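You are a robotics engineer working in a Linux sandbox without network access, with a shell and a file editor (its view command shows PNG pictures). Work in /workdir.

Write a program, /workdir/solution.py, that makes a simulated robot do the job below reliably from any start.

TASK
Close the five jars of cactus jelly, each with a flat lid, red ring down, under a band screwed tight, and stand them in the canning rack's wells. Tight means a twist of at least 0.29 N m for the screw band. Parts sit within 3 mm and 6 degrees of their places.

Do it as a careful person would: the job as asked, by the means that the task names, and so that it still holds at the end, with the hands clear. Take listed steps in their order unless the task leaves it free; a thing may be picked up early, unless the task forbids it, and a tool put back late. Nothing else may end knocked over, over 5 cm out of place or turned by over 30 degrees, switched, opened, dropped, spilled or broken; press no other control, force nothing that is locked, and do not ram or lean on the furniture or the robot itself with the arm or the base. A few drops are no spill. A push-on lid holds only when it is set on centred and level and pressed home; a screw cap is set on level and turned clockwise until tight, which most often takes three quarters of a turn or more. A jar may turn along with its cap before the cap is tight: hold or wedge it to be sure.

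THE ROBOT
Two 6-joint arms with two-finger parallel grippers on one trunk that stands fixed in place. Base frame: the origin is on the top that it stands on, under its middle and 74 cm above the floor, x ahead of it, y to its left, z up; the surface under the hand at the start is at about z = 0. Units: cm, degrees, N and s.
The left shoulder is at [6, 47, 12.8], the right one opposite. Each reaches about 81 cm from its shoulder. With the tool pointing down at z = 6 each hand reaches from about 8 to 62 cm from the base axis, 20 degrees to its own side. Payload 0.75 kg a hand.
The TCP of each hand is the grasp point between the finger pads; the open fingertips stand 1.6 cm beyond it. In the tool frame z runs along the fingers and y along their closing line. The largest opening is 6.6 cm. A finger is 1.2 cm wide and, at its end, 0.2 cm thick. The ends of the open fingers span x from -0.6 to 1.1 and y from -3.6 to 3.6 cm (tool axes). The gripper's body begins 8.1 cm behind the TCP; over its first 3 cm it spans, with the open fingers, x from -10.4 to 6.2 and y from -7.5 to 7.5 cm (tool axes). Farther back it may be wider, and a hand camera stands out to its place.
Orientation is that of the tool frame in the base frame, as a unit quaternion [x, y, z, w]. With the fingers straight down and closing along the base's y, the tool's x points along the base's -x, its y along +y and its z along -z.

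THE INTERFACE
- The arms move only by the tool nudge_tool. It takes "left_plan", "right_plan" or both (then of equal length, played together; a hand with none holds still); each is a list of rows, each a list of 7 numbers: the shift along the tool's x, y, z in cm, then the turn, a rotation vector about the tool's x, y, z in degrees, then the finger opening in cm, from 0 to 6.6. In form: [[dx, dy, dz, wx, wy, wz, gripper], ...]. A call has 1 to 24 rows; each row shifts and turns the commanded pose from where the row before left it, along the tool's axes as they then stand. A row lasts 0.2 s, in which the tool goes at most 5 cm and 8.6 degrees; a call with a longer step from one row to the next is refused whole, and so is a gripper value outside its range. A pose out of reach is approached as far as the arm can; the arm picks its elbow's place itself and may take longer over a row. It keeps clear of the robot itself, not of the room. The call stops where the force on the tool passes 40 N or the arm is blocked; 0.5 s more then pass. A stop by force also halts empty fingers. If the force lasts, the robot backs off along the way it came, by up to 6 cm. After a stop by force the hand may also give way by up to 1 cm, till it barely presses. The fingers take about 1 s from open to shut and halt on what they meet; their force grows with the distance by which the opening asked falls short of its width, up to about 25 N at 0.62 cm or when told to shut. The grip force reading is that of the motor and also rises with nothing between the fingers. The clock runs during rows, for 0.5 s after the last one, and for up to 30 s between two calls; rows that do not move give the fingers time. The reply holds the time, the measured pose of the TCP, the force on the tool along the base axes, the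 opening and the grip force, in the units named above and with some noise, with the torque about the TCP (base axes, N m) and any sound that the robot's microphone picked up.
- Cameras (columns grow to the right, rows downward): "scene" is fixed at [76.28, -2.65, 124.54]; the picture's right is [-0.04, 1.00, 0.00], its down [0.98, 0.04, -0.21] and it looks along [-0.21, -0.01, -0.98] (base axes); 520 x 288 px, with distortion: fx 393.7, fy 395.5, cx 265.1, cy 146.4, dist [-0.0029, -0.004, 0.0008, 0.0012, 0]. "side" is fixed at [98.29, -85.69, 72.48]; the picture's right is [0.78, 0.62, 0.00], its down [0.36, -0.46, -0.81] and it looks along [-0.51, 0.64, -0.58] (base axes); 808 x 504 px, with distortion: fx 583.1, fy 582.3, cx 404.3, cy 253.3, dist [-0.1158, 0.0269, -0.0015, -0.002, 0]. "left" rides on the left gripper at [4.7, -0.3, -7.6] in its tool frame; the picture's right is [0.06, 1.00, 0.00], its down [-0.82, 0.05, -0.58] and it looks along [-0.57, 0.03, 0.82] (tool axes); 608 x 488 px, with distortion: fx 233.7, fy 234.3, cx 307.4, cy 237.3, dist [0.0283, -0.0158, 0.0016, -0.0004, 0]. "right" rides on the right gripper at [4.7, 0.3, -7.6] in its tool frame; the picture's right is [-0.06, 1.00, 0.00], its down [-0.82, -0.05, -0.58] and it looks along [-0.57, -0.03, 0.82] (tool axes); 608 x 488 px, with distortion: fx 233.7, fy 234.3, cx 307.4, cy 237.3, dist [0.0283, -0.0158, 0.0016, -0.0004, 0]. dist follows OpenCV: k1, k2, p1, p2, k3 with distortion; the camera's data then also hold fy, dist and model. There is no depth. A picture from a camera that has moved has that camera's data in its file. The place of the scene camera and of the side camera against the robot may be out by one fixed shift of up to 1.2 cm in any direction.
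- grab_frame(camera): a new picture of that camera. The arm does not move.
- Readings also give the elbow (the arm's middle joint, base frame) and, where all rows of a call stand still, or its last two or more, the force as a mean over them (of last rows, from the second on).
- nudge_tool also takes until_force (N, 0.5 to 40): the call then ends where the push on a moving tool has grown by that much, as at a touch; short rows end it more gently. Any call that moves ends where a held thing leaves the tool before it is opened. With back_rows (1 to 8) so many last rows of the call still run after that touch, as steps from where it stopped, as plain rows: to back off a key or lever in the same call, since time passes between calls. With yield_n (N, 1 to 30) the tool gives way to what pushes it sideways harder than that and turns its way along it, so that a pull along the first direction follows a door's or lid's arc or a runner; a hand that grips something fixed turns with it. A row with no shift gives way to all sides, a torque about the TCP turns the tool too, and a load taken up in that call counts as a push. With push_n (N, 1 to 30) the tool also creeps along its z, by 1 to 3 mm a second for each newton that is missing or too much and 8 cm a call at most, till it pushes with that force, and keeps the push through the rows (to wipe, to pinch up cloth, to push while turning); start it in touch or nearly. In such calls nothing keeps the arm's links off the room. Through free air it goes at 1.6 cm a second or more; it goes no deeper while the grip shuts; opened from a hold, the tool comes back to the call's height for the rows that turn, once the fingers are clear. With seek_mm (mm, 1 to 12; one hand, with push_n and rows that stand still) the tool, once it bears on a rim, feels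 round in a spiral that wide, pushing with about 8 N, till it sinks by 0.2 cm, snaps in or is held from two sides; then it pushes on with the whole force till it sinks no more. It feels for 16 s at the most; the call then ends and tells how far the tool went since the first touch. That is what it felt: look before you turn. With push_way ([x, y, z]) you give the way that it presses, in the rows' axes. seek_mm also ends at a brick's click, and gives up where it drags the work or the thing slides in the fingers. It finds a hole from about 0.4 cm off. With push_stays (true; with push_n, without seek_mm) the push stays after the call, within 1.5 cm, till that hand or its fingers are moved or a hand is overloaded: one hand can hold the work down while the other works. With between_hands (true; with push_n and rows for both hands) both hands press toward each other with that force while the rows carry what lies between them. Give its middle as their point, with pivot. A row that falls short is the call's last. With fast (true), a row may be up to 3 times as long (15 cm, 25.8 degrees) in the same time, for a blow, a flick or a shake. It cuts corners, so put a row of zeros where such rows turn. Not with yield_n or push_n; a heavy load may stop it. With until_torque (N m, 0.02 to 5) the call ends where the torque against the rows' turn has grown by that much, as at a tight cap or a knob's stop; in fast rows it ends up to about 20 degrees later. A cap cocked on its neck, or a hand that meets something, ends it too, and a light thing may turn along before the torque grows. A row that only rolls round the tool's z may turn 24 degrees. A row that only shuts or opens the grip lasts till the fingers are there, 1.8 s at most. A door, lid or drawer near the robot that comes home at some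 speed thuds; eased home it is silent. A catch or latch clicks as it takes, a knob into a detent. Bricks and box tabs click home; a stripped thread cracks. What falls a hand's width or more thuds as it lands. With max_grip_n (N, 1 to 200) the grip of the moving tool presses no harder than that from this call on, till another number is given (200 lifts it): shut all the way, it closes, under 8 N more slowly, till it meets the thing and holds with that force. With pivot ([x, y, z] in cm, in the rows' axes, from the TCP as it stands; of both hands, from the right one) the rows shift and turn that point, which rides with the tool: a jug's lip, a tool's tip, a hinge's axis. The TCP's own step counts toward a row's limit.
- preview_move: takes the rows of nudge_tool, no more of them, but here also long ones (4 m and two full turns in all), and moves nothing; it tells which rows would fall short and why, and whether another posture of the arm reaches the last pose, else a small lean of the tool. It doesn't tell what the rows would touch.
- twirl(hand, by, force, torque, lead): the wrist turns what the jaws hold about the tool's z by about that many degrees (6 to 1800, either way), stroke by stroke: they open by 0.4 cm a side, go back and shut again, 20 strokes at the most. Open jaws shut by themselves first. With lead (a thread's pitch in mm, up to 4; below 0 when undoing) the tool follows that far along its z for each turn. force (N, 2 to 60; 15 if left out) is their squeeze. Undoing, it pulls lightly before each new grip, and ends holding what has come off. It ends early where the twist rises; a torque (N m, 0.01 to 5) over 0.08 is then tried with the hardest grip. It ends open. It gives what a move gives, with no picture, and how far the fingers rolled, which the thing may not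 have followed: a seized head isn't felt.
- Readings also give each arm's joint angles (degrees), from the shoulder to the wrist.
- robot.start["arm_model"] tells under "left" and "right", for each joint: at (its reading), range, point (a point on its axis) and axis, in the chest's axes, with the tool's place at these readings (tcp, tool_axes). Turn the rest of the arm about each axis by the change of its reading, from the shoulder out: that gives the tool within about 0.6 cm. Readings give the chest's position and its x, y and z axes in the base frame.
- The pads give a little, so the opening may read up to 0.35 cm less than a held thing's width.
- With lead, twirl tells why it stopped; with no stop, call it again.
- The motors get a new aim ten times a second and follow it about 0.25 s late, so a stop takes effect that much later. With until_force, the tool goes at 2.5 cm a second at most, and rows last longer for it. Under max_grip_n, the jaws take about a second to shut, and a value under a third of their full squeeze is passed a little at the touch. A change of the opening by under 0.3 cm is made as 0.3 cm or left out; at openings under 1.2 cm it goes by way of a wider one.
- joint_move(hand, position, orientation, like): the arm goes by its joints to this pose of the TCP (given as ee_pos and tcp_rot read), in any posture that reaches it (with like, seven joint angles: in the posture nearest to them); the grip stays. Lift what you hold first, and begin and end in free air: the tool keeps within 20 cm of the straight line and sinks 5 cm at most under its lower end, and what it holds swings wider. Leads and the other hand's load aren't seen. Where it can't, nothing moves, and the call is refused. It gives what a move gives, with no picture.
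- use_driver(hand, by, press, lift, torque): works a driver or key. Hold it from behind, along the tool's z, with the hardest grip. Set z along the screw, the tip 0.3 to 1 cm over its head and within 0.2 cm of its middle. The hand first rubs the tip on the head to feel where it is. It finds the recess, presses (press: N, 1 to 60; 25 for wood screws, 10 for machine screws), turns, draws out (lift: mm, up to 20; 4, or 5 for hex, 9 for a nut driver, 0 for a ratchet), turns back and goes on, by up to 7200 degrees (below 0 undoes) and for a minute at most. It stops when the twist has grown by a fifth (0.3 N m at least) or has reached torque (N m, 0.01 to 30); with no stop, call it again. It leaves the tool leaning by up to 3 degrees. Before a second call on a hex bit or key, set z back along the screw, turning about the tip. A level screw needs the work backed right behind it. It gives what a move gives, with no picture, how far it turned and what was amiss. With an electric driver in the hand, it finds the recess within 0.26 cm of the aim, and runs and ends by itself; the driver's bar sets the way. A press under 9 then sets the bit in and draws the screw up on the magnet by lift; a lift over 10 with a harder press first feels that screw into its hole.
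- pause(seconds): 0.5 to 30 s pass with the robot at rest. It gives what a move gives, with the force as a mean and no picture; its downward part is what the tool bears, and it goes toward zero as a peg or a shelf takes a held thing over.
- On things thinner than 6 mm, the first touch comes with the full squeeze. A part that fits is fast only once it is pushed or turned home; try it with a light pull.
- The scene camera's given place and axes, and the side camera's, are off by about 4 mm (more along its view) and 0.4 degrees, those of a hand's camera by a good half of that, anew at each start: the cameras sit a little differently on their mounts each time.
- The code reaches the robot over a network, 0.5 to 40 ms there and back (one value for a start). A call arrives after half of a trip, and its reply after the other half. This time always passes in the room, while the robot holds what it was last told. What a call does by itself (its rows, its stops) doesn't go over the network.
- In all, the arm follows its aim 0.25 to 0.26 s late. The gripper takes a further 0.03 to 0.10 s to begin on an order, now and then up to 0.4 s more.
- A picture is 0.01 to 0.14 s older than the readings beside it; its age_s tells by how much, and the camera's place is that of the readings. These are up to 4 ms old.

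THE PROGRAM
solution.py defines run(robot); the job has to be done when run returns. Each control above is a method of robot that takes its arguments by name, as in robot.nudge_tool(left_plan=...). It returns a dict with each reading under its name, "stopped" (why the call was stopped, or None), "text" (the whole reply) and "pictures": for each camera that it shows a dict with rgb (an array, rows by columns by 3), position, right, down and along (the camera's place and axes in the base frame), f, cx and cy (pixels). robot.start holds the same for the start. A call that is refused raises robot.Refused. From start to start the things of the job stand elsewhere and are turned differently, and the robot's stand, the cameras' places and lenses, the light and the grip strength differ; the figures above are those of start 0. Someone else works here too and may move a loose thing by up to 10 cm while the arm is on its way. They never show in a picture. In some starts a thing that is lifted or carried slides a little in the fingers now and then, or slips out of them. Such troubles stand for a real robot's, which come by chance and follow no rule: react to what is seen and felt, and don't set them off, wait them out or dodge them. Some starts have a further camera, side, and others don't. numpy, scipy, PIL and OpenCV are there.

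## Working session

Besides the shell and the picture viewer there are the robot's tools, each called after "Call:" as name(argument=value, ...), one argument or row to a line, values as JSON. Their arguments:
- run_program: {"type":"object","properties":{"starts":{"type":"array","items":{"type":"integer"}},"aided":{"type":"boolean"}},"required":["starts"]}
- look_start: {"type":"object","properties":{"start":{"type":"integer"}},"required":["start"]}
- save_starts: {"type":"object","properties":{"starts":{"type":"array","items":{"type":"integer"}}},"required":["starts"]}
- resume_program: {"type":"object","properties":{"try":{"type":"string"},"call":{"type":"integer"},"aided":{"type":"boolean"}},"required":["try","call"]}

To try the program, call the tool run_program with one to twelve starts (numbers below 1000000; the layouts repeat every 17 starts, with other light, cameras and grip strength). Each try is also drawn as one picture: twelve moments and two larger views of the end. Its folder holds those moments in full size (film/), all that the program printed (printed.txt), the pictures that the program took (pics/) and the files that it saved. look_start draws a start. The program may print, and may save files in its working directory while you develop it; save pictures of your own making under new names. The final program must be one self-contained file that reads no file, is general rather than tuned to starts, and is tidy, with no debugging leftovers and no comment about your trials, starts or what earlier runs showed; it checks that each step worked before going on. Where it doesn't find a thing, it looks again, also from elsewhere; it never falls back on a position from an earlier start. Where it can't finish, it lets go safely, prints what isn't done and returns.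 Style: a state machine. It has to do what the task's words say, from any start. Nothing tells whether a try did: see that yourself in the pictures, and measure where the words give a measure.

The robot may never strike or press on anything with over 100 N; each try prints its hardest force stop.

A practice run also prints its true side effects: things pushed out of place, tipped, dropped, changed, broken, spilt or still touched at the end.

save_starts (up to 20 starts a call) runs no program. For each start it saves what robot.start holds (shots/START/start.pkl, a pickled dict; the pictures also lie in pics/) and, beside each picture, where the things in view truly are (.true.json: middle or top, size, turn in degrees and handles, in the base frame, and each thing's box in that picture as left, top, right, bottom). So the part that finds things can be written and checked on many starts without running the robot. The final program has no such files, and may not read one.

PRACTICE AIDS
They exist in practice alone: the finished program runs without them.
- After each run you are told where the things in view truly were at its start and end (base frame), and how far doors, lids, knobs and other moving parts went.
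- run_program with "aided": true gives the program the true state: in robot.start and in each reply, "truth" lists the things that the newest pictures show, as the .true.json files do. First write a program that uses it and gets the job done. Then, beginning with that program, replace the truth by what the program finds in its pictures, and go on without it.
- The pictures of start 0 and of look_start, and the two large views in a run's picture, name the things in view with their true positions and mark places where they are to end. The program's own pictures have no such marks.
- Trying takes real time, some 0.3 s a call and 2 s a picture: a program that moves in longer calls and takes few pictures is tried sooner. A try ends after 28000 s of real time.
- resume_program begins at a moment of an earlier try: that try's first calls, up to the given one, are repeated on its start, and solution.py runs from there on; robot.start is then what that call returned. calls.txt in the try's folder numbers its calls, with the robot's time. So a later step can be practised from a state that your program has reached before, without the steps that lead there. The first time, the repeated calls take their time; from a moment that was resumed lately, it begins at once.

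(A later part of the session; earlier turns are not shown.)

```bash
cd /workdir && sed -n 450,625p src/f_job.py
```

```text
        """A lying jar is taken lightly by its neck and swivels as that is raised. Then it is gripped and stood on the board."""
        def seen(shot, reach):
            found = locate_lying(shot, jar.middle, bearing(jar.normal), self.room.floor(jar.middle), reach)
            tell(self, "lying", found)  # DEV
            self.room.forget(jar)
            if not seen_well(found, 0.33) or rim_paleness(shot, found) < 0.62:
                raise Trouble("the lying jar is not where it was")
            return self.room.learn(found)

        arm, jar = self.make_way_for(self.right), self.loose("lying jar")[0]
        arm.open()
        jar = seen(arm.view(jar.middle - 3 * heading(arm.facing(jar.middle)), 22, 3, yaw=self.change), 2.0)
        grip = self.best_grip(arm, [jar], lying_grips)[1]
        arm.travel(WAIST, jar.centre - 3.5 * jar.normal - 7.5 * grip.r[:, 2], grip.r, exact=0.15)
        jar = seen(arm.look(), 1.0)
        grip, spot = self.best_grip(arm, [jar], lying_grips)[1], self.free_spot(arm)
        above, *slide, neck = jar.centre + grip.stops + self.change / 60 * grip.r[:, 1]
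        arm.put(WAIST, above, grip.r, step=1.0)
        others = [other.outline()[:, 2].max() for other in self.room.of_kind("jar", "lying jar") if other is not jar]
        ways = raisings(jar, grip, at_height(spot, max([2.5, *others]) + JAR_HEIGHT + 0.5), arm.facing(spot))
        way = max(ways, key=lambda way: min(arm.room_along(WAIST, way, [jar]), 0.6))
        log("way", arm.room_along(WAIST, way, [jar]), [(at, round(bearing(r[:, 2]))) for at, r in way], to_vector(grip.r @ attitude(bearing(jar.normal)).T))  # DEV
        for at, exact in zip([*slide, neck], (0.06, 0.08, None, None)):
            arm.put(WAIST, at, step=0.35, exact=exact)
            log("at", arm.pose[0] + arm.pose[1] @ WAIST - at, arm.read("contact_force"), arm.q)  # DEV
        if arm.fingers(5.0, force=SWIVEL_SQUEEZE) < 5.8:
            raise Trouble("the fingers have missed the jar's neck")
        log("w", arm.width, arm.read("finger_force"))  # DEV
        self.room.forget(jar)
        for at, r in way[:3]:
            arm.put(WAIST, at, r, step=0.4, spin_step=2.5, learn=False)
            log("w", arm.width, arm.read("finger_force"), arm.pose[0] + arm.pose[1] @ WAIST - at)  # DEV
        arm.fingers(4.5)
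        arm.load = JAR_WEIGHT
        arm.put(WAIST, *way[3], step=0.4, spin_step=2.5, learn=False)
        arm.hold(Part("jar", way[3][0] + LYING_GRIP * UP), JAR_WEIGHT)
        self.check_hold(arm)
        for at, r in way[4:]:
            arm.put(WAIST, at, r, step=1.2, spin_step=5.0)
        self.room.learn(self.set_down(arm, spot))
        return self.next_step

    def take_jar(self):
        arm = self.make_way_for(self.right)
        rooms = {pitch: min(self.room_to_deliver(arm, self.station, pitch), BERTH) for pitch in (45, 40, 50, 55)}
        pitches = sorted(rooms, key=lambda pitch: -rooms[pitch])[:3]

        def grips(jar):
            return [grip for pitch in pitches for grip in neck_grips(arm.facing(jar.centre) + self.change, pitch)]

        arm.open()
        jar = self.best_grip(arm, self.waiting_jars(), grips)[0]
        shot = arm.view(jar.centre, 18, 22, yaw=self.change)
        self.notice(shot, ("jar",))
        jar, grip = self.best_grip(arm, [self.examine(shot, self.room.at(jar))], grips)
        arm.travel(WAIST, jar.centre - 2 * grip.ahead + 4 * UP, grip.r, exact=0.15)
        jar = self.examine(arm.look(), jar, 1.2)
        arm.put(WAIST, jar.centre + 1.7 * UP, step=0.7, exact=0.06)
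        arm.put(WAIST, jar.centre + 0.3 * UP, step=0.35, exact=0.1)
        arm.put(WAIST, jar.centre + grip.offset, step=0.3)
        log("at", arm.pose[0] + arm.pose[1] @ WAIST - jar.centre - grip.offset, arm.read("contact_force"))  # DEV
        if arm.fingers(5.0) < 5.8:
            raise Trouble("the fingers have missed the jar's neck")
        self.room.forget(jar)
        arm.hold(Part("jar", jar.centre), JAR_WEIGHT)
        arm.shift(3 * UP, step=1.0)
        self.check_hold(arm)
        return partial(self.bring_jar, arm)

    def bring_jar(self, arm):
        closed = arm.held.kind == "closed jar"
        self.set_down(arm, self.station)
        self.work = self.room.learn(Work(self.station + JAR_HEIGHT * UP, closed))
        self.setbacks *= closed
        return self.inspect_station

    # ------------------------------------------------------------ closing it

    def inspect_station(self):
        """Sees how far the jar in work has got, and whether the last part sits right."""
        arm, jar = self.make_way_for(self.left), self.work
        if not arm.held:
            arm.open()
        top, shot = self.top_of_work(arm)
        off = apart(top.centre, jar.centre)
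        if off > 3:
            jar.centre = at_height(top.centre, jar.centre[2] + self.room.floor(top.centre) - self.room.floor(jar.centre))
            return self.inspect_station
        rise = top.centre[2] - jar.centre[2]
        if KINDS.index(top.kind) > KINDS.index(jar.top):
            self.setbacks = 0
        jar.top, held = top.kind, arm.held and arm.held.kind
        if top.kind == "jar":
            jar.centre = top.centre
            return {None: self.take_lid, "lid": self.set_lid}.get(held, self.put_aside)
        if top.kind == "lid":
            if rise < 0.3 and off < 0.8:
                jar.centre, off = at_height(top.centre, jar.centre[2]), 0.0
            if off < 0.3 and top.lean < 4:
                return {None: self.take_band, "band": self.set_band}.get(held, self.put_aside)
            return self.put_aside if held else partial(self.take_lid, top)
        if held:
            return self.put_aside
        bare = colour_shares(shot, top.centre, top.normal, [0.6, 1.4, 2.1])[0] > 0.3
        if not jar.strokes and (bare or top.lean > 6 or off > 0.8):
            return partial(self.take_band, top)
        jar.centre = at_height(top.centre, jar.centre[2])
        return self.inspect_closed_jar if jar.tight and rise < 0.75 else partial(self.tighten, top)

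    def choose(self, kind, part, grips):
        """The given part, or else the loose one nearest to the station, and a grip on it."""
        self.make_way_for(self.left).open()
        if part is None and not self.loose(kind):
            self.search(self.left)
        parts = [part] if part else sorted(self.loose(kind), key=lambda part: apart(part.centre, self.station))
        return self.best_grip(self.left, parts, grips, self.under(part))

    def under(self, part):
        """The jar that a part lies on, if any."""
        return [self.work] if part and self.work and apart(part.centre, self.work.centre) < 4 else []

    def recheck(self, part, reach=2.5):
        """Looks at a lid or band from where the hand is. One that lies on the jar is not a loose part."""
        shot = self.left.look()
        if self.under(part):
            found = locate_tilted(shot, locate(shot, part.kind, part.centre, part.normal, 1.2, 0.8, 8.0))
            return found if seen_well(found) else part
        return self.examine(shot, part, reach)

    def take_lid(self, lid=None):
        def grips(lid):
            """A lid that lies askew on the jar is best taken along the way that it has strayed."""
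            normal, height = lid.normal if lid.lean > 4 else UP, max(lid.centre[2] - self.room.floor(lid.centre), 0.36)
            if self.under(lid):
                strayed = wrap(2 * (bearing(self.work.centre - lid.centre) - arm.facing(lid.centre))) / 2
                yield from itertools.islice(lid_grips(arm.facing(lid.centre) + strayed, normal, 0.8), 4)
            yield from lid_grips(arm.facing(lid.centre) + self.change, normal, 0.36 if self.under(lid) else height)

        arm = self.left
        lid, grip = self.choose("lid", lid, grips)
        arm.travel(HEEL, lid.centre + 3.2 * UP, grip.r)
        lid = self.recheck(lid)
        grip = self.best_grip(arm, [lid], grips, self.under(lid))[1]
        at, beyond_it = lid.centre + grip.offset, 1.7 * unit(cross(grip.r[:, 1], lid.normal))
        arm.put(HEEL, at + beyond_it + 1.6 * UP, grip.r, step=1.0, exact=0.1)
        arm.put(HEEL, at + beyond_it, step=0.5, exact=0.1)
        arm.put(HEEL, at, step=0.4)
        log("at", arm.pose[0] + arm.pose[1] @ HEEL - at, arm.read("contact_force"))  # DEV
        if arm.fingers(5.6, force=LID_SQUEEZE) < 6.0:
            log("w", arm.width)  # DEV
            raise Trouble("the fingers have missed the lid")
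        self.room.forget(lid)
        arm.hold(lid)
        arm.shift(3 * UP, step=1.0)
        self.check_hold(arm)
        return self.set_lid if self.work else self.next_step

    def over_jar(self, kind):
        """Brings the held part over the jar, and measures both; the jar shows a top of this kind."""
        arm, top = self.left, self.work.centre
        r = self.carrying_attitude(arm, top)
        ahead = 1.5 if kind == "lid" else 5.0 - 0.115 * angle_between(r[:, 2], -UP)
        arm.travel(arm.held.centre, top + 4.2 * UP + ahead * cross(r[:, 1], UP), r, exact=0.2)
        expected = top + (kind == "lid") * LID_RISE * UP
        found = locate(self.check_hold(arm), kind, expected, UP, 1.0, 0.4, 2.0)
        log("under it", found.centre - top, "q %.2f %.2f" % (found.quality, found.shown))  # DEV
        if found.quality < 0.42 or found.shown < 0.12 or abs(found.centre[2] - expected[2]) > 0.35:
            raise Trouble("the jar is not where it was")
        self.work.centre = at_height(found.centre, top[2])

    def lower_on_jar(self, height, above, beside=0.0):
        """Levels the held part a little above the jar, and lowers it till its top is this much higher than the rim."""
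        arm, top = self.left, self.work.centre + beside + height * UP
        arm.put(arm.held.centre, top + (above + 0.5) * UP, levelled(arm.aim[1], arm.held), step=0.8)
        arm.put(arm.held.centre, top + above * UP, step=0.25, exact=0.05)
        log("above", arm.carried.centre - top - above * UP)  # DEV
```

```bash
cd /workdir && cat src/c_arm.py
```

```text
# ---------------------------------------------------------------- the arms

OPEN = 6.6
JOINTS = [0, 1, 3, 4, 5, 6]
BACKLASH = np.array([0.25, 0.2, 0.56, 0.1, 0.16, 0.33])
SOFTNESS = np.array([0.23, 0.23, 0.25, 0.0, 0.0, 0.0])  # degrees per N m
# How far off the readings may be: joint zeros (degrees), the arm's foot, the tool's place (cm) and its turn.
ERROR_SPREAD = np.array([1.5, 0.6, 0.6, 3.0, 3.0, 3.0, 1.0, 0.4, 0.5, 0.3, 0.3, 0.3, 0.4, 0.4, 0.4])


# The hand's bulk in the tool frame: rail, mount, camera and wrist, and one finger counted from its pad.
PALM = np.vstack([box((-2.5, 2.5), (-7.5, 7.5), (-8.1, -11.1)), box((-10.4, -6.0), (-2.2, 2.2), (-8.0, -12.0)),
                  box((3.2, 6.2), (-1.8, 1.8), (-7.6, -11.0)), box((-2.5, 2.5), (-2.5, 2.5), (-11.1, -22.5))])
FINGER = np.vstack([box((-2.0, 2.35), (0.75, 4.3), (-5.6, -8.0)), *(
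    np.linspace(tip, root, 8) for tip, root in (([TIP_BACK, TIP_THICK, TIP_Z], [2.3, 3.3, -5.4]), ([TIP_BACK, 0, TIP_Z], [2.3, 0.7, -5.4]),
                                               ([TIP_FRONT, 0, TIP_Z], [-2.3, 0.6, -4.4]), ([TIP_FRONT, TIP_THICK, TIP_Z], [-2.3, 2.6, -5.4])))])
# The links' undersides, from their joints: toward the next joint, along the joint's axis, and up.
UPPER_ARM = np.vstack([box((12.0, 30.0), (-2.2, 2.2), (-1.4, -1.4), 1.2), box((28.3, 28.3), (-4.7, 4.7), (-7.6, -1.4), 1.2)]) @ turn(EY, 11.3)
FOREARM = np.vstack([box((0.0, 6.0), (-5.1, 5.1), (-1.7, -1.7), 1.5), box((7.5, 30.0), (-2.4, 2.4), (-2.2, -2.2), 1.6)])
BERTH = 2.0  # the room that the arms like to keep round them
LEAST_BEND = 32.0  # a straighter elbow is hard to steer


class Link:
    """The robot and its newest readings."""

    def __init__(self, robot):
        self.robot, self.reading = robot, robot.start
        self.count = 0  # DEV
        self.truth = robot.start.get("truth")  # DEV

    def call(self, name, **arguments):
        self.count += 1  # DEV
        try:
            reply = getattr(self.robot, name)(**arguments)
        except self.robot.Refused as refusal:
            raise Trouble(f"the robot refused a call ({refusal})") from refusal
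        if "left_ee_pos" in reply:
            self.reading = reply
        self.truth = reply.get("truth") or self.truth  # DEV
        return reply


class Linkage:
    """An arm's kinematics, and the errors of its readings as far as its camera has shown them."""

    def __init__(self, start, hand):
        model, chest, origin = start["arm_model"][hand], np.array(start["chest axes"]).T, start["chest position"]
        self.zero, self.limits = np.array(model["at"])[JOINTS], np.array(model["range"])[JOINTS]
        self.points = np.array(model["point"])[JOINTS] @ chest.T + origin
        self.axes = unit(np.array(model["axis"])[JOINTS] @ chest.T)
        u, _, v = np.linalg.svd(chest @ np.array(model["tool_axes"]).T)
        self.tool = chest @ model["tcp"] + origin, u @ v
        self.error = np.zeros(len(ERROR_SPREAD))
        self.sightings = []

    def chain(self, q):
        """The tool's pose as it is read at these angles, and each joint's place and axis."""
        rotation, shift, points, axes = np.eye(3), np.zeros(3), [], []
        for point, axis, angle in zip(self.points, self.axes, q - self.zero):
            points.append(rotation @ point + shift)
            axes.append(rotation @ axis)
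            joint = turn(axis, angle)
            rotation, shift = rotation @ joint, shift + rotation @ (point - joint @ point)
        return rotation @ self.tool[0] + shift, rotation @ self.tool[1], np.array(points), np.array(axes)

    def true_chain(self, q):
        p, r, points, axes = self.chain(q + self.error[:6])
        foot, shift, twist = self.error[6:].reshape(3, 3)
        return p + foot + r @ shift, r @ to_matrix(twist), points + foot, axes

    @staticmethod
    def jacobian(point, points, axes):
        return np.vstack([cross(axes, point - points).T * RADIAN, axes.T])

    def angles(self, reading, hand):
        """The joint angles, refined by the finer readings of the tool and the elbow."""
        rough = np.array(reading[hand + "_joint angles"])[JOINTS]
        p, r, points, axes = self.chain(rough)
        elbow = self.jacobian(points[2], points, axes)[:3] * [1, 1, 0, 0, 0, 0]
        seen = Rotation.from_quat(reading[hand + "_tcp_rot"]).as_matrix()
        misfit = np.r_[reading[hand + "_ee_pos"] - p, to_vector(seen @ r.T), reading[hand + "_elbow"] - points[2]]
        weight = 1 / np.repeat([0.01, 0.04, 0.015, 0.04, 0.04], 3)
        rows = np.vstack([self.jacobian(p, points, axes), elbow, np.eye(6)]) * weight[:, None]
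        return rough + np.linalg.lstsq(rows, np.r_[misfit, np.zeros(6)] * weight, rcond=None)[0]

    def solve(self, p, r, q, point=np.zeros(3)):
        """Angles near q for a true pose, and the miss. Where wrist or elbow get straight, it turns round the tool's point."""
        q, goal = np.array(q, float), p + r @ point
        weight = np.array([120, 120, 120, 5, 5, 0.5])
        for _ in range(40):
            at, axes_now, points, axes = self.true_chain(q)
            at = at + axes_now @ point
            misfit = np.r_[goal - at, to_vector(r @ axes_now.T)]
            calm = np.eye(6)[3] * max(np.cos(q[4] * RADIAN), 0) ** 16 / 6
            bend = np.eye(6)[2] * 4.0 * (q[2] < LEAST_BEND)
            rows = np.vstack([self.jacobian(at, points, axes) * weight[:, None], calm, bend, 0.02 * np.eye(6)])
            step = np.linalg.lstsq(rows, np.r_[misfit * weight, -calm @ q, bend @ (LEAST_BEND - q), np.zeros(6)], rcond=None)[0]
            q = np.clip(q + step / max(1, np.abs(step).max() / 15), *(self.limits + [3, -3]).T)
            if np.abs(step).max() < 0.005:
                break
        return q, size(misfit * [1, 1, 1, 0.1, 0.1, 0.02])

    def calibrate(self):
        """Finds the errors under which all sightings of each part agree, with level tops at their places as far as known."""
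        known = dict(sighting[1:3] for sighting in self.sightings)
        keys, count, places = list(known), len(self.error), {}
        expected, spread = np.concatenate(list(known.values())), np.tile([0.5, 0.5, 0.1], len(keys))
        given = ~np.isnan(expected)
        for slack in (10.0, 4.0, 2.0, 2.0, 2.0):
            chains = {q: self.true_chain(np.array(q)) for q in {sighting[0] for sighting in self.sightings}}
            basis, rows, misfits = np.eye(count + 3 * len(keys)), [], []
            for q, key, _, eye, centre, normal in self.sightings:
                p, r, points, axes = chains[q]
                at, up, sight, column = p + r @ centre, r @ normal, r @ (centre - eye), count + 3 * keys.index(key)
                row, weight = np.zeros((5, len(basis))), np.eye(5) / 0.05
                row[:3, :count] = np.c_[self.jacobian(at, points, axes)[:3], np.eye(3), r, cross(r.T, at - p).T * RADIAN]
                row[3:, :count] = np.c_[cross(axes, up).T, np.zeros((3, 6)), cross(r.T, up).T][:2] * RADIAN
                row[:3, column:column + 3] = -np.eye(3)
                far = max(size(sight), 15)
                weight[:3, :3] = np.vstack([spokes(unit(sight), 4)[:2] / (0.0025 * far), unit(sight) / (0.0007 * far ** 2)])
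                rows.append(weight @ row)
                misfits.append(weight @ np.r_[places.setdefault(key, at) - at, -up[:2]])
            rows = np.vstack([*rows, (basis[count:] / spread[:, None])[given]])
            misfits = np.concatenate([*misfits, ((expected - np.concatenate([places[key] for key in keys])) / spread)[given]])
            weighted, prior = rows.T / (1 + (misfits / slack) ** 2), basis[:count] / ERROR_SPREAD[:, None]
            step = np.linalg.solve(weighted @ rows + prior.T @ prior, weighted @ misfits - prior.T @ (self.error / ERROR_SPREAD))
            self.error = self.error + step[:count]
            places = {key: places[key] + shift for key, shift in zip(keys, step[count:].reshape(-1, 3))}
        self.fitness = np.median(np.abs(misfits[:5 * len(self.sightings)].reshape(-1, 5)), 0)  # DEV
        return places


class Arm:
    """Moves one hand by true poses, making up for the joints' friction, and takes its pictures."""

    def __init__(self, link, hand, room):
        self.link, self.hand, self.room, self.model = link, hand, room, Linkage(link.robot.start, hand)
        self.shoulder, self.opening, self.load, self.held = self.model.points[1], OPEN, 0.0, None
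        self.known, self.camera_errors, self.astray = (None, None), [], False
        self.restart()

    def read(self, name):
        return np.array(self.link.reading[f"{self.hand}_{name}"])

    @property
    def q(self):
        if self.known[0] is not self.link.reading:
            self.known = self.link.reading, self.model.angles(self.link.reading, self.hand)
        return self.known[1]

    @property
    def pose(self):
        return self.model.true_chain(self.q)[:2]

    @property
    def width(self):
        return float(self.read("gripper_width"))

    @property
    def carried(self):
        return self.held.moved(*self.pose)

    @property
    def gripping(self):
        return self.width > max(self.opening + 0.08, 0.3)

    def touches(self, part):
        """Whether both fingers bear on a part that is given in the tool frame."""
        face = np.vstack([np.linspace([x, 0, TIP_Z], [1.9 * x - 0.5, 0.16, 0], 4) for x in (TIP_FRONT, 0.4, TIP_BACK)])
        return all(-1.3 < part.distance((face + EY * self.width / 2) * [1, side, 1]).min() < 0.35 for side in (1, -1))

    def hold(self, part, load=0.0):
        p, r = self.pose
        self.held, self.load = part.moved(-r.T @ p, r.T), load

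    def restart(self):
        """After a stop the robot's command is where the tool stands."""
        self.command, self.bias, self.aim, self.anchor = self.model.chain(self.q)[:2], np.zeros(6), self.pose, PAD

    def facing(self, p):
        return bearing(np.asarray(p) - self.shoulder)

    def play(self, rows, **options):
        for first in range(0, len(rows), 24):
            plan = [[float(v) for v in row] for row in rows[first:first + 24]]
            reply = self.link.call("nudge_tool", **{self.hand + "_plan": plan}, **options)
            self.astray = self.astray or any("out of reach" in name for name in reply)
            if any("out of reach" in name for name in reply): print("  !", self.link.count, [v for k, v in reply.items() if "reach" in k])  # DEV
            if reply["stopped"]: print("  ! stop", self.link.count, [l for l in reply["text"].split("\n") if l.startswith(self.hand + "_") and l[len(self.hand) + 1] in "ecg" or ":" not in l[:22]], len(plan))  # DEV
            if reply["stopped"]:
                self.restart()
                raise Trouble(reply["stopped"].split(";")[0])

    def send(self, commands):
        """Commands one set of joint angles after the other."""
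        rows = []
        for command in commands:
            (p0, r0), (p, r) = self.command, self.model.chain(command)[:2]
            spin = to_vector(r0.T @ r)
            n = int(max(1, np.ceil(size(p - p0) / 4.9), np.ceil(size(spin) / 8.5)))
            rows += [[*((r0 @ to_matrix(spin * i / n)).T @ (p - p0) / n), *(spin / n), self.opening] for i in range(n)]
            self.command = p, r
        self.play(rows)

    def lead(self, q, way, push=0.0):
        """How far the joints' command has to be ahead for them to move this way and push down with this force."""
        p, r, points, axes = self.model.chain(q)
        levers = [self.model.jacobian(at, points, axes)[2] / RADIAN / 100 for at in (p, points[2], points[4], p - 10 * r[:, 2])]
        torque = levers[0] * (self.load - push)
        burden = np.eye(6)[1] * (sum(levers[1:]) + 0.12 * torque)
        sag = 1.25 * burden + 0.9 * np.eye(6)[1] + SOFTNESS * torque * [1, 0.35, 1, 1, 1, 1]
        return self.bias + sag + way * (BACKLASH + 0.5 * np.abs(burden))

    def track(self, path, learn=True):
        """Follows joint angles; each joint is led by its backlash, in the way that it is moving."""
        path = np.vstack([self.q, path])
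        ways = np.clip(np.diff(path, axis=0) * (len(path) - 1) / 0.06, -1, 1)
        commands = [q + self.lead(q, way) for q, way in zip(path, np.vstack([ways[0], ways]))]
        self.send(commands[int(len(ways) == 1):])
        if learn:
            miss = path[-1] - self.q
            self.bias = np.clip(self.bias + (abs(ways[-1]) > 0.9) * np.where(abs(miss) > 0.25, 0.8, 0.5) * miss, -2.5, 2.5)

    def line(self, q, point, at, r, step, spin_step=6.0):
        """The postures that take a point of the tool from where it is in a posture straight to a place."""
        p0, r0 = self.model.true_chain(q)[:2]
        spin, first, path = to_vector(r0.T @ r), p0 + r0 @ point, []
        n = int(max(1, np.ceil(size(at - first) / step), np.ceil(size(spin) / spin_step)))
        for share in np.arange(1, n + 1) / n:
            axes = r0 @ to_matrix(spin * share)
            q, miss = self.model.solve(first + share * (at - first) - axes @ point, axes, q, point)
            if miss > (1.2 if share == 1 else 2.0):
                raise Trouble(f"the {self.hand} hand does not reach {at.round()}")
            path.append(q)
        return path

    def put(self, point, at, r=None, step=2.0, spin_step=6.0, exact=None, learn=True):
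        """Takes a point of the tool straight to a place, and to within exact cm if that is given."""
        r = self.aim[1] if r is None else r
        self.track(self.line(self.q, point, at, r, step, spin_step), learn)
        self.aim, self.anchor = (at - r @ point, r), point
        if exact:
            self.settle(point, exact)

    def room_along(self, point, poses, spare):
        """The least room and ease on straight lines from here through these places and attitudes."""
        path = [self.q]
        try:
            for at, r in poses:
                path += self.line(path[-1], point, at, r, 2.5, 8.0)
        except Trouble:
            return -np.inf
        return min(min(self.room_at(q, spare), self.ease(q)) for q in path[1:])

    def shift(self, by, **options):
        self.put(self.anchor, self.aim[0] + self.aim[1] @ self.anchor + by, **options)

    def settle(self, point, exact):
        """Trims the pose with as few joints as will do, since each joint that moves lands a little off."""
        weight, before = 1 / np.repeat([0.03, 0.4], 3), np.inf
        for _ in range(5):
            p, r, points, axes = self.model.true_chain(self.q)
            goal_p, goal_r = self.model.true_chain(self.model.solve(*self.aim, self.q, point)[0])[:2]
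            misfit = np.r_[goal_p + goal_r @ point - p - r @ point, to_vector(goal_r @ r.T)]
            if size(misfit[:3]) < exact and size(misfit[3:]) < 1 or size(misfit[:3]) > max(0.3, 0.85 * before):
                return
            before, choices = size(misfit[:3]), []
            for base, shoulder, elbow, roll in itertools.product((0, 1), repeat=4):
                rows = self.model.jacobian(p + r @ point, points, axes) * weight[:, None] * [base, shoulder, elbow, 1, 1, roll]
                step = np.linalg.solve(rows.T @ rows + 0.3 * np.eye(6), rows.T @ (misfit * weight))
                cost = size(rows @ step - misfit * weight) ** 2 + size(0.08 * rows) ** 2 + 0.3 * step @ step
                choices.append((cost, step))
            self.track([self.q + min(choices, key=lambda choice: choice[0])[1]])

    def posture(self, point, at, r, near=None):
        """Joint angles, with elbow and wrist both bent, that put a point of the tool at a place; None if there are none."""
        if near is None:
            base = self.model.zero[0] + self.model.axes[0, 2] * (self.facing(at) - self.facing(self.model.tool[0]))
            near = [base, 10, 80, 0, max(90 - angle_between(r[:, 2], -UP), 45), 0]
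        q, miss = self.model.solve(at - r @ point, r, near, point)
        return q if miss < 0.25 and q[4] > 8 else None

    @staticmethod
    def ease(q):
        """How far a posture is from a straight elbow, a straight wrist and the end of the roll, on the scale of room."""
        return min(0.1 * (q[2] - 28), 0.13 * (q[4] - 6), 0.1 * (169 - abs(q[5])))

    def bulk(self, q):
        """Points that fill the arm's links, the hand and what it holds."""
        p, r, points, axes = self.model.true_chain(q)
        finger, elbow = FINGER + [0, self.opening / 2, 0], points[2] + (self.shoulder - points[1]) / 2
        tool = np.vstack([PALM, finger, finger * [1, -1, 1], *([self.held.outline()] if self.held else [])])
        links = [start + shape @ np.array([unit(end - start), axes[1], cross(unit(end - start), axes[1])])
                 for start, end, shape in ((self.shoulder, elbow, UPPER_ARM), (elbow, points[4], FOREARM))]
        return np.vstack([p + tool @ r.T, *links])

    def room_at(self, q, spare=()):
        if q is None:
            return -np.inf
        points, mount = self.bulk(q), Part("arm's foot", self.shoulder + 4 * UP)
        return min(self.room.distance(points, spare), mount.distance(points[:len(PALM)]).min())

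    def raised(self, q, level):
        """The posture lifted till the hand is above a level, and drawn in as far as keeps the elbow bent and off the card."""
        (p, r), rise = self.model.true_chain(q)[:2], level - self.bulk(q)[:-len(UPPER_ARM) - len(FOREARM), 2].min()
        wanted, options = min(self.room.card_distance(self.bulk(q)) - 0.1, BERTH), [(-np.inf, q)]
        for pull in (0.0, 0.3, 0.6, 1.0) if rise > 0 else ():
            lifted = self.posture(np.zeros(3), p + rise * (UP - pull * heading(self.facing(p))), r, q)
            if lifted is not None:
                options.append((min(self.room.card_distance(self.bulk(lifted)), wanted), lifted))
                if options[-1][0] == wanted:
                    break
        return max(options, key=lambda option: option[0])[1]

    def stages(self, q0, q1, step):
        """Into how many steps of this length the move between two postures falls."""
        (p0, r0), (p1, r1) = self.model.true_chain(q0)[:2], self.model.true_chain(q1)[:2]
        spin = max(size(to_vector(r0.T @ r1)), np.abs(q1 - q0).max())
        return int(np.ceil(max(size(p1 - p0) / step, spin / (1.8 * step))))

    def route(self, start, goal, spare):
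        """The lowest way between two postures that has room, as the postures at its corners."""
        routes = []
        for level in (0.0, 4.0, 6.2, 9.0, 13.2, 17.0, 22.0, 29.0):
            corners = [start, self.raised(start, level), self.raised(goal, level), goal]
            path = np.vstack([np.linspace(a, b, self.stages(a, b, 2.5) + 1) for a, b in zip(corners, corners[1:])])
            gaps = np.array([self.room_at(q, spare) for q in path])
            steps = 0.3 * np.arange(len(path)) - 0.3
            wanted = np.minimum(BERTH, np.minimum(gaps[0] + steps, gaps[-1] + steps[::-1]))
            routes.append((np.min(gaps - wanted), corners))
            if routes[-1][0] >= 0:
                break
        spare_room, corners = max(routes, key=lambda route: route[0])
        if spare_room < 0: print("  ! tight route", self.hand, round(spare_room, 2))  # DEV
        if spare_room < -BERTH:
            raise Trouble(f"there is no free way for the {self.hand} arm")
        return corners

    def travel(self, point, at, r, spare=(), exact=None):
        """Takes a point of the tool to a place, round what is in the way, starting and stopping gently."""
        goal = self.posture(point, at, r)
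        if goal is None:
            raise Trouble(f"the {self.hand} hand does not reach {at.round()}")
        if self.astray:
            self.astray = False
            self.link.call("joint_move", hand=self.hand, position=self.read("ee_pos").tolist(),
                           orientation=self.read("tcp_rot").tolist(), like=self.read("joint angles").tolist())
            self.restart()
        corners = self.route(self.q, goal, spare)
        for a, b in zip(corners, corners[1:]):
            count = self.stages(a, b, 2.0 if self.load else 3.5)
            stops = np.linspace(a, b, int(np.ceil(count / 19)) + 1)
            for first, last in zip(stops, stops[1:]):
                speeds = np.r_[0.3, 0.7, np.ones(int(np.ceil(count / (len(stops) - 1))) - 1), 0.6, 0.25]
                self.track(first + np.outer(np.cumsum(speeds) / speeds.sum(), last - first))
        self.aim, self.anchor = (at - r @ point, r), point
        if exact:
            self.settle(point, exact)

    def try_view(self, place, distance, pitch, roll=0.0, yaw=0.0, study_fingers=False):
        """A picture of a place from this distance; the hand leans and turns otherwise where it must."""
        aside = np.copysign(0.5 * distance + 1.5, -self.held.centre[1] - 1) if self.held else 0.0
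        point = np.array([4.7 - 0.14 * distance, aside, 0.99 * distance - 7.6])
        for off, more in itertools.product((0, 20, -20), (0, 7, 14, -7, 21, 28, -14, 35, 42, -21)):
            r = attitude(self.facing(place) + yaw + off, pitch + more, roll)
            if self.room_at(self.posture(point, place, r)) > 0.5 * BERTH:
                self.travel(point, place, r)
                shot = self.look(study_fingers)
                if self.held:
                    shot.hide(self.carried.outline(), 4)
                return shot

    def view(self, place, *pose, **options):
        shot = self.try_view(place, *pose, **options)
        if not shot:
            raise Trouble(f"the {self.hand} camera gets no view of {place.round()}")
        return shot

    def park(self):
        """Draws the hand back above the arm's own side of the top."""
        at = at_height(self.shoulder, 24.0) + 30.0 * EX
        if size(self.pose[0] - at) > 5:
            self.travel(PAD, at, attitude(0.0, 15.0))

    def fingers(self, *openings, force=200.0):
        self.opening = openings[-1]
        self.play([[0, 0, 0, 0, 0, 0, opening] for opening in openings], max_grip_n=force)
        return self.width

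    def open(self):
        """The gripper leaves out small changes, so from a light grip it opens by way of a narrower aim."""
        for detour, force in (([], 200.0), ([OPEN - 0.5], 4.0), ([OPEN - 0.5], 200.0)):
            if self.opening < OPEN or self.width < OPEN - 0.06 or self.read("finger_force") > 2.5:
                self.fingers(*detour, OPEN, force=force)

    def let_go(self, opening=OPEN):
        self.held, self.load = None, 0.0
        if opening < OPEN:
            self.fingers(opening)
        else:
            self.open()

    def withdraw(self):
        """Lifts the hand off whatever it was at."""
        p, r = self.aim = self.pose
        if not self.held:
            self.let_go(OPEN if self.opening > 3 else 2.6)
        if p[2] < 15 or self.room_at(self.q) < 1:
            ways = [[(p + r @ WAIST + 4.5 * UP, turn(r[:, 1], -more) @ r)] for more in (0, 5, 10)]
            way = max(ways, key=lambda way: min(self.room_along(WAIST, way, [self.room.rack, *self.room.parts]), 0.8))
            with suppress(Trouble):
                self.put(WAIST, *way[0], step=0.7, learn=False)

    def release(self):
        """The last resort: what is held is lowered till it touches, and let go."""
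        with suppress(Trouble):
            if self.held:
                down = 2.0 * self.pose[1][2]
                self.play([[*-down, 0, 0, 0, self.opening]] * int(self.pose[0][2] / 2), until_force=15.0)
        with suppress(Trouble):
            self.let_go(OPEN if self.opening > 3 else 2.6)
            self.play([[0, 0, -2.0, 0, 0, 0, self.opening]] * 3)

    def look(self, study_fingers=False):
        """A picture of the hand camera, placed in the true frame."""
        shot = Shot(self.link.call("grab_frame", camera=self.hand)["pictures"][self.hand])
        p, r = self.model.chain(self.q)[:2]
        shot.move(-r.T @ p, r.T)
        shot.q = self.q
        if study_fingers:
            self.camera_errors.append(camera_error(shot, *finger_edges(self.width), (14, 9, 5, 3, 2)))
        best = sorted(self.camera_errors, key=lambda error: -error[1])[:5]
        shot.origin = shot.origin + (np.median([error[0] for error in best], 0) if best else 0)
        shot.hide_fingers(np.zeros(3), np.eye(3), self.width)
        shot.tool = np.zeros(3), np.eye(3)
        self.place(shot)
        keep(self, shot)  # DEV
        return shot

    def place(self, shot):
        """Puts a shot where the newest calibration has it."""
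        (p0, r0), (p, r) = shot.tool, self.model.true_chain(shot.q)[:2]
        shot.move(p - r @ r0.T @ p0, r @ r0.T)
        shot.tool = p, r

    def note(self, shot, key, place, seen):
        p, r = shot.tool
        self.model.sightings.append((tuple(shot.q), key, place, (shot.origin - p) @ r, (seen.centre - p) @ r, seen.normal @ r))
```

```bash
cd /workdir && cat src/a_base.py src/d_find.py src/e_room.py src/z_dev.py; cat dv.sh lib.py
```

```text
import copy
import itertools
from contextlib import suppress
from functools import cache, partial

import cv2
import numpy as np
from scipy.optimize import least_squares
from scipy.spatial.transform import Rotation

RADIAN = np.pi / 180
UP = np.array([0.0, 0.0, 1.0])
EX, EY = np.array([1.0, 0.0, 0.0]), np.array([0.0, 1.0, 0.0])


# ---------------------------------------------------------------- geometry

def unit(v):
    return v / np.maximum(np.linalg.norm(v, axis=-1, keepdims=True), 1e-9)


def size(v):
    return float(np.linalg.norm(v))


def cross(a, b):
    return a[..., [1, 2, 0]] * b[..., [2, 0, 1]] - a[..., [2, 0, 1]] * b[..., [1, 2, 0]]


def turn(axis, degrees):
    x, y, z = axis
    skew = np.array([[0, -z, y], [z, 0, -x], [-y, x, 0]], float)
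    a = np.radians(degrees)
    return np.eye(3) + np.sin(a) * skew + (1 - np.cos(a)) * skew @ skew


def to_matrix(vector):
    return turn(unit(np.asarray(vector, float)), size(vector))


def to_vector(matrix):
    return Rotation.from_matrix(matrix).as_rotvec(degrees=True)


def angle_between(a, b):
    return float(np.degrees(np.arctan2(size(cross(a, b)), np.dot(a, b))))


def swing(a, b):
    """The shortest rotation that takes direction a to direction b."""
    return turn(unit(cross(a, b)), angle_between(a, b))


def heading(degrees):
    return turn(UP, degrees)[:, 0]


def bearing(v):
    return float(np.degrees(np.arctan2(v[1], v[0])))


def wrap(degrees):
    return (degrees + 180.0) % 360.0 - 180.0


def at_height(p, z):
    return np.array([p[0], p[1], z], float)


def apart(a, b):
    """Distance seen from above."""
    return size(np.asarray(a)[:2] - np.asarray(b)[:2])


def attitude(yaw, pitch=0.0, roll=0.0):
    """Tool axes: fingers down, swung toward the heading yaw by pitch, rolled about themselves."""
    return turn(UP, yaw) @ turn(EY, 180.0 - pitch) @ turn(UP, roll)


def spokes(normal, count):
    a = unit(cross(normal, EY if abs(normal[1]) < 0.9 else EX))
    t = np.linspace(0, 2 * np.pi, count, endpoint=False)[:, None]
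    return np.cos(t) * a + np.sin(t) * cross(normal, a)


def box(xs, ys, zs, step=2.5):
    """Points that fill a box."""
    return np.array(list(itertools.product(*(np.linspace(a, b, int(np.ceil(abs(b - a) / step)) + 1) for a, b in (xs, ys, zs)))))


class Trouble(Exception):
    """A step did not work as it should."""


# ---------------------------------------------------------------- finding the parts

USUAL_TOP = {"lid": 2.58, "band": 2.65, "jar": 10.6}


def kind_by_colour(shot, centre, normal=UP):
    red, _, grey = colour_shares(shot, centre, normal, [0.6, 1.4, 2.1])
    _, gold_rim, grey_rim = colour_shares(shot, centre, normal, [3.0, 3.2, 3.4])
    if gold_rim > 0.35:
        return "band"
    if red > 0.15:
        return "jar"
    return "lid" if min(grey, grey_rim) > 0.5 else None


def parts_in(shot, kinds, height, rough=False):
    """The parts of these kinds that a picture shows with their tops near a height. Rough, while its tilt is unknown."""
    found = []
    for centre, score in zip(*round_things(shot, height, 36)):
        kind, distance = kind_by_colour(shot, centre), size(centre - shot.origin)
        if score > 0.45 and kind in kinds:
            part = locate(shot, kind, centre, UP, 1.0, 0.1 * distance if rough else 1.6, 8.0)
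            part = part if rough or distance > 30 else locate_tilted(shot, part)
            if part.quality > (0.48 if kind == "jar" else 0.35) and part.shown > 0.4:
                found.append(part)
    return found


def rim_paleness(shot, jar):
    """A jar's mouth has a pale rim, while the wood shows through its foot."""
    out = spokes(jar.normal, 36)
    colours = shot.colours((jar.centre - 0.27 * jar.normal + 3.2 * out)[out @ unit(shot.origin - jar.centre) > 0.4])
    return np.median(colours[:, 2] / (colours[:, 0] + 15)) if len(colours) > 2 else 0.7


def locate_lying(shot, middle, yaw, floor, reach):
    """Fits a jar that lies on its side, by its middle and the heading of its mouth."""
    radius, height = BULK["lying jar"]
    for reach, deep, lean in ((reach, 0.6, 10.0), (0.5, 0.1, 3.0), (0.0, 0.1, 3.0)):
        jar = locate(shot, "lying jar", middle + height / 2 * heading(yaw), heading(yaw), reach, deep, lean)
        middle, yaw = on_plane(shot, jar.middle, floor + radius), bearing(jar.normal)
    return Part("lying jar", middle + height / 2 * heading(yaw), heading(yaw), jar.quality, jar.shown)


def lying_jars_in(shot, floor):
    """Patches of jelly are tried as jars on their sides, turned every way. floor gives the height under a point."""
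    points, pixels = ground_plan(shot, BULK["lying jar"][0], 26, 2)
    jelly = cv2.GaussianBlur(np.float32(jelly_share(shot.pick(shot.image, pixels)) > 0.8) * shot.shows(pixels), (0, 0), 6)
    found = []
    for middle in points[(jelly == cv2.dilate(jelly, np.ones((13, 13)))) & (jelly > 0.2)]:
        fits = [locate_lying(shot, middle, yaw, floor(middle), 3.5) for yaw in range(0, 360, 20)]
        jar = max(fits, key=lambda fit: fit.quality * fit.shown)
        ways = [jar, locate_lying(shot, jar.middle, bearing(-jar.normal), floor(middle), 0.6)]
        found.append(max(ways, key=lambda way: rim_paleness(shot, way) + 0.3 * way.quality))
    return [jar for jar in found if jar.quality > 0.43 and jar.shown > 0.55]


def on_plane(shot, point, height):
    """Where the line of sight through a point meets a level plane."""
    way = point - shot.origin
    return shot.origin + way * (height - shot.origin[2]) / way[2]


def adjust(arm, shots, kinds):
    """Calibrates an arm by pictures of the parts as they lie."""
    places = {}
    for rough in (True, False):
        arm.model.sightings = []
        for shot in shots:
            arm.place(shot)
            for part in parts_in(shot, kinds, USUAL_TOP[kinds[0]], rough):
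                at = on_plane(shot, part.centre, USUAL_TOP[part.kind])
                near = [key for key in places if key[0] == part.kind and apart(places[key], at) < 4.5]
                if part.shown > 0.6 and size(at - shot.origin) < (33 if rough else 38):
                    arm.note(shot, near[0] if near else (part.kind, at.tobytes()), [np.nan, np.nan, at[2]], part)
            if rough and arm.model.sightings:
                places = arm.model.calibrate()
    if len(arm.model.sightings) < 6:
        raise Trouble(f"the {arm.hand} camera sees too few parts to be calibrated")
    arm.model.calibrate()


# ---------------------------------------------------------------- the fixtures

CARD_SIZE, CARD_LEAN = (30.4, 42.0), 28.0
MAT_SIZE, MAT_TOP = (32.8, 40.2), 1.0
BOARD_SIZE = (33.0, 27.6)
RACK_RADIUS, RACK_FLOOR = 12.3, 0.8
WELLS, WELL_CIRCLE, WELL_HEIGHT = 5, 8.33, 3.65


class Spot:
    """Where a fixture stands and how it is turned."""

    def __init__(self, x, y, yaw=0.0, quality=0.0):
        self.origin, self.yaw, self.axes, self.quality = np.array([x, y, 0.0]), yaw, turn(UP, yaw), quality

    def world(self, points):
        return np.asarray(points, float) @ self.axes.T + self.origin

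    def local(self, points):
        return (np.asarray(points, float) - self.origin) @ self.axes

    def inside(self, point, extent):
        """How far a point lies inside the fixture's edge."""
        return float(np.min(np.array(extent) / 2 - np.abs(self.local(point)[:2])))


def frame_outline(length, width):
    """Points round a rectangle and the outward way at each."""
    run = np.linspace(-0.46, 0.46, 16)[:, None]
    sides = [(sign * a * depth / 2 + run * b * breadth, sign * a + 0 * run)
             for a, b, depth, breadth in ((EX, EY, length, width), (EY, EX, width, length)) for sign in (1, -1)]
    return np.vstack([side[0] for side in sides]), np.vstack([side[1] for side in sides])


def outline(name):
    if name == "rack":
        return RACK_RADIUS * spokes(UP, 48) + RACK_FLOOR * UP, spokes(UP, 48)
    if name == "card":
        points, outward = frame_outline(*CARD_SIZE)
        lean, low = turn(EY, 90 - CARD_LEAN), points[:, 0] > -0.15 * CARD_SIZE[0]
        return (points[low] - CARD_SIZE[0] / 2 * EX) @ lean.T, outward[low] @ lean.T
    points, outward = frame_outline(*(MAT_SIZE if name == "mat" else BOARD_SIZE))
    return points + MAT_TOP * UP, outward


def fit_outline(shot, name, middle, spans):
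    """Finds a pale fixture on the wooden top, by the step in colour round it; spans are x, y and turn."""
    points, outward = outline(name)
    r, g, b = np.moveaxis(cv2.GaussianBlur(shot.image, (0, 0), 0.8), 2, 0)
    warmth = np.where((r + g + b > 130) & (shot.clear > 0), (r - b + 2 * (r - g)) / (r + g + b + 30), np.nan)
    best, spans = np.array(middle, float), np.array(spans, float)
    for step in (1.2, 0.4, 0.15):
        steps = np.array([step, step, 2.5 * step])
        xs, ys, yaws = (at + gap * np.arange(-(span // gap), span // gap + 1) for at, span, gap in zip(best, spans, steps))
        places, found = np.array(list(itertools.product(xs, ys, [0.0])))[:, None], []
        for yaw in yaws:
            inner, outer = (shot.pick(warmth, shot.project(places + (points + side * (0.3 + step / 2) * outward) @ turn(UP, yaw).T))
                            for side in (-1, 1))
            score = np.mean(np.tanh(np.nan_to_num(outer - inner) / 0.05), 1)
            found.append((score.max(), *places[score.argmax(), 0, :2], yaw))
        quality, *best = max(found)
        spans = np.minimum(spans, 1.5 * steps)
    return Spot(*best, quality)


def wells_of(rack):
    return [rack.world(WELL_CIRCLE * heading(72.0 * k) + WELL_HEIGHT * UP) for k in range(WELLS)]


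def find_rack(shot, guess, span):
    """The rack's place by its plate, and its turn by its rings; of the five like turns, the nearest to the guess."""
    x, y = fit_outline(shot, "rack", (*guess.origin[:2], 0.0), (span, span, 0.0)).origin[:2]
    shifts = np.array(list(itertools.product(range(-6, 7, 2), repeat=2)))

    def rings_show(rack):
        drawn = [edge_pixels(shot, edge, well, UP, 40)[1:3] for well in wells_of(rack) for edge in EDGES["well"]]
        pixels, outward = np.concatenate(drawn, axis=1)
        strength = np.maximum(shot.edge_strength(pixels[:, None] + shifts, outward, GREY, 0, 1.4), 0)
        return np.sum(shot.shows(pixels[:, None] + shifts) * strength / (strength + 4), 0).max()

    return max((Spot(x, y, guess.yaw + yaw) for yaw in np.arange(-36, 36, 1.5)), key=rings_show)


def wells_in(shot, rack, numbers=range(WELLS)):
    """The rings that a picture shows well, by their numbers."""
    seen = {k: locate(shot, "well", wells_of(rack)[k], UP, 0.8, 0.5, 1.0) for k in numbers}
    return {k: well for k, well in seen.items() if well.quality > 0.38 and well.shown > 0.5}


def rack_through(centres, weights, guess):
    """The rack whose wells lie nearest to these centres; a single well leaves its turn as guessed."""
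    numbers = list(centres)
    given = np.array([centres[k][:2] for k in numbers])

    def misfit(x):
        gaps = (np.array(wells_of(Spot(*x)))[numbers, :2] - given) * np.array(weights)[:, None]
        return np.r_[gaps.ravel(), 0.02 * (x[2] - guess.yaw)]

    return Spot(*least_squares(misfit, [*guess.origin[:2], guess.yaw], loss="soft_l1", f_scale=0.06).x)


class Room:
    """The fixtures and the loose parts as they were last seen."""

    def __init__(self):
        self.parts = []
        self.card = self.mat = self.board = self.rack = None

    def fit(self, scene, feet):
        """Finds the fixtures. The plates under the arms' feet tell where the scene camera truly is."""
        self.card = fit_outline(scene, "card", (28, -5, 0), (14, 16, 24))
        masked = scene.copy()
        self.hide_card(masked)
        scene.origin = scene.origin + camera_error(masked, *plate_edges(feet), (7, 5, 3, 2, 1.5))[0]
        self.card = fit_outline(scene, "card", (*self.card.origin[:2], self.card.yaw), (2.5, 2.5, 3))
        self.mat = fit_outline(scene, "mat", (52, 28, 0), (14, 14, 15))
        self.board = fit_outline(scene, "board", (52, -40, 0), (14, 14, 15))
        self.rack = fit_outline(scene, "rack", (50, -5, 0), (20, 20, 0))

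    def floor(self, point):
        """The height of the surface under a point."""
        if max(self.mat.inside(point, MAT_SIZE), self.board.inside(point, BOARD_SIZE)) > 0:
            return MAT_TOP
        return RACK_FLOOR if apart(point, self.rack.origin) < RACK_RADIUS else 0.0

    def card_distance(self, points):
        half = np.array([*CARD_SIZE, 1.0]) / 2
        return beyond(np.abs(self.card.local(points) @ turn(EY, 90 - CARD_LEAN) + half * [1, 0, 1]) - half).min()

    def distance(self, points, spare=()):
        """The least distance of these points from the card, the rack and the parts, but for the spared ones."""
        gaps = [self.card_distance(points)]
        gaps += [part.distance(points).min() for part in self.parts if part not in spare]
        if self.rack not in spare:
            gaps.append(Part("rack", at_height(self.rack.origin, BULK["rack"][1])).distance(points).min())
        return float(min(gaps))

    def hide_card(self, shot):
        """Its drawings of bands and jars are not to be taken for parts."""
        face = box((-CARD_SIZE[0], 0), np.array([-0.5, 0.5]) * CARD_SIZE[1], (0, 0))
        shot.hide_ahead(self.card.world(face @ turn(EY, 90 - CARD_LEAN).T), 2)

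    def of_kind(self, *kinds):
        return [part for part in self.parts if part.kind in kinds]

    def at(self, part):
        """What is now known to be in a part's place."""
        return next((known for known in self.of_kind(part.kind) if apart(known.centre, part.centre) < 3.5), part)

    def forget(self, *parts):
        self.parts = [part for part in self.parts if part not in parts]

    def learn(self, part):
        """Takes note of a part, in place of whatever was known to be there."""
        self.forget(*[known for known in self.parts if apart(known.middle, part.middle) < 3.5])
        self.parts.append(part)
        return part
import pickle, time, glob as _glob  # DEV
np.set_printoptions(precision=2, suppress=True, linewidth=200)  # DEV
RESUME, STOP, T0, LINK, SHOTS = None, None, time.time(), [None], []  # DEV
NAMES = {"lid": "flat lid", "band": "screw band", "jar": "jelly jar", "closed jar": "screw band", "lying jar": "jelly jar"}  # DEV
def log(*a):  # DEV
    with open("log.txt", "a") as f: _print(LINK[0].count if LINK[0] else 0, *a, file=f)  # DEV
import builtins; _print = builtins.print  # DEV
def print(*a):  # DEV
    log(*a)  # DEV
    if not str(a[0]).startswith("  !"): _print(LINK[0].count if LINK[0] else 0, *a)  # DEV
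def keep(arm, shot):  # DEV
    SHOTS.append((arm.link.count, arm.hand, shot.origin, shot.axes, shot.tool, shot.q, arm.width, shot.focal, shot.middle, shot.dist, arm.held and (arm.held.kind, arm.held.centre, arm.held.normal)))  # DEV
    pickle.dump(SHOTS, open("shots.pkl", "wb"))  # DEV
def nearest_true(link, name, at):  # DEV
    return min([t for t in link.truth or [] if t["name"] == name], key=lambda t: size(np.array(t["centre"]) - at), default=None)  # DEV
def tell(job, tag, part, fresh=False):  # DEV
    text = ""  # DEV
    if fresh and job.link.truth: job.link.call("grab_frame", camera="scene")  # DEV
    mid = part.centre - part.normal * {"lid": 0.18, "band": 0.83, "jar": 4.8, "lying jar": 4.8, "closed jar": 0.83}[part.kind]  # DEV
    t = nearest_true(job.link, NAMES[part.kind], mid)  # DEV
    if t: text = "| true %s d %s tilt %s" % (t["centre"], mid - t["centre"], t["tilt"])  # DEV
    log(tag, part.kind, part.centre, "lean %.1f q %.2f %.2f" % (part.lean, part.quality, part.shown), text)  # DEV
def angles(stroke):  # DEV
    link = stroke.arm.link  # DEV
    if not link.truth or not WATCH: return ""  # DEV
    link.call("grab_frame", camera="side" if "side" in WATCH else "scene")  # DEV
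    j, b = nearest_true(link, "jelly jar", stroke.centre), nearest_true(link, "screw band", stroke.centre)  # DEV
    return "jar %s %s band %s %s" % (j["centre"], j["yaw"], b["centre"], b["yaw"])  # DEV
WATCH = ""  # DEV
def checkpoint(job, state):  # DEV
    LINK[0] = job.link  # DEV
    name = getattr(state, "func", state).__name__  # DEV
    log("==", name, "t %.0f real %.0f" % (job.link.reading["t"], time.time() - T0))  # DEV
    robot, reading = job.link.robot, job.link.reading  # DEV
    plays = [a.__dict__.pop("play", None) for a in (job.left, job.right)]  # DEV
    job.link.robot, job.link.reading = None, {k: v for k, v in reading.items() if k != "pictures"}  # DEV
    known = [a.known for a in (job.left, job.right)]  # DEV
    job.left.known = job.right.known = (None, None)  # DEV
    pickle.dump((job, state), open("state_%d.pkl" % job.link.count, "wb"))  # DEV
    job.link.robot, job.link.reading = robot, reading  # DEV
    for a, play in zip((job.left, job.right), plays): a.__dict__.update({"play": play} if play else {})  # DEV
    if STOP and STOP(job, name): raise SystemExit  # DEV
def dev_run(robot):  # DEV
    if not RESUME: return run(robot)  # DEV
    job, state = pickle.load(open(sorted(_glob.glob("/workdir/runs/%s*/state_%d.pkl" % RESUME))[0], "rb"))  # DEV
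    job.link.robot, job.link.truth = robot, robot.start.get("truth")  # DEV
    if EDIT: state = EDIT(job) or state  # DEV
    job.run(state)  # DEV
EDIT, HALT, PROBES = None, False, None  # DEV
def trace(job, arm, kind):  # DEV
    inner = arm.play  # DEV
    def play(rows, **options):  # DEV
        inner(rows, **options)  # DEV
        F, (p, r) = arm.read("contact_force"), arm.pose  # DEV
        job.link.call("grab_frame", camera=arm.hand)  # DEV
        t = nearest_true(job.link, NAMES[kind], p)  # DEV
        log("   ~ corner", p + r @ HEEL, "F", F, "w", arm.width, arm.read("finger_force"), "rows", len(rows), t and (t["centre"], t["tilt"]), [u["centre"] for u in job.link.truth if "rack" in u["name"]])  # DEV
    arm.play = play  # DEV
#!/bin/bash
# dv.sh [resume-run call] [STOP] [extra code] : writes the development stub
cat > /workdir/solution.py <<EOT
import sys; sys.path.insert(0,'/workdir')
import lib
from lib import *
lib.RESUME=$([ -n "$1" ] && [ "$1" != - ] && echo "('$1',$2)" || echo None)
lib.STOP=${3:-None}
$(printf "%b" "$4")
def run(robot):
    try: lib.dev_run(robot)
    except SystemExit: pass
EOT
cd /workdir && python -c "import runpy; runpy.run_path(\"solution.py\"); print(\"stub ok\")"
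import glob
for _f in sorted(glob.glob('/workdir/src/*.py')): exec(compile(open(_f).read(),_f,'exec'))
```

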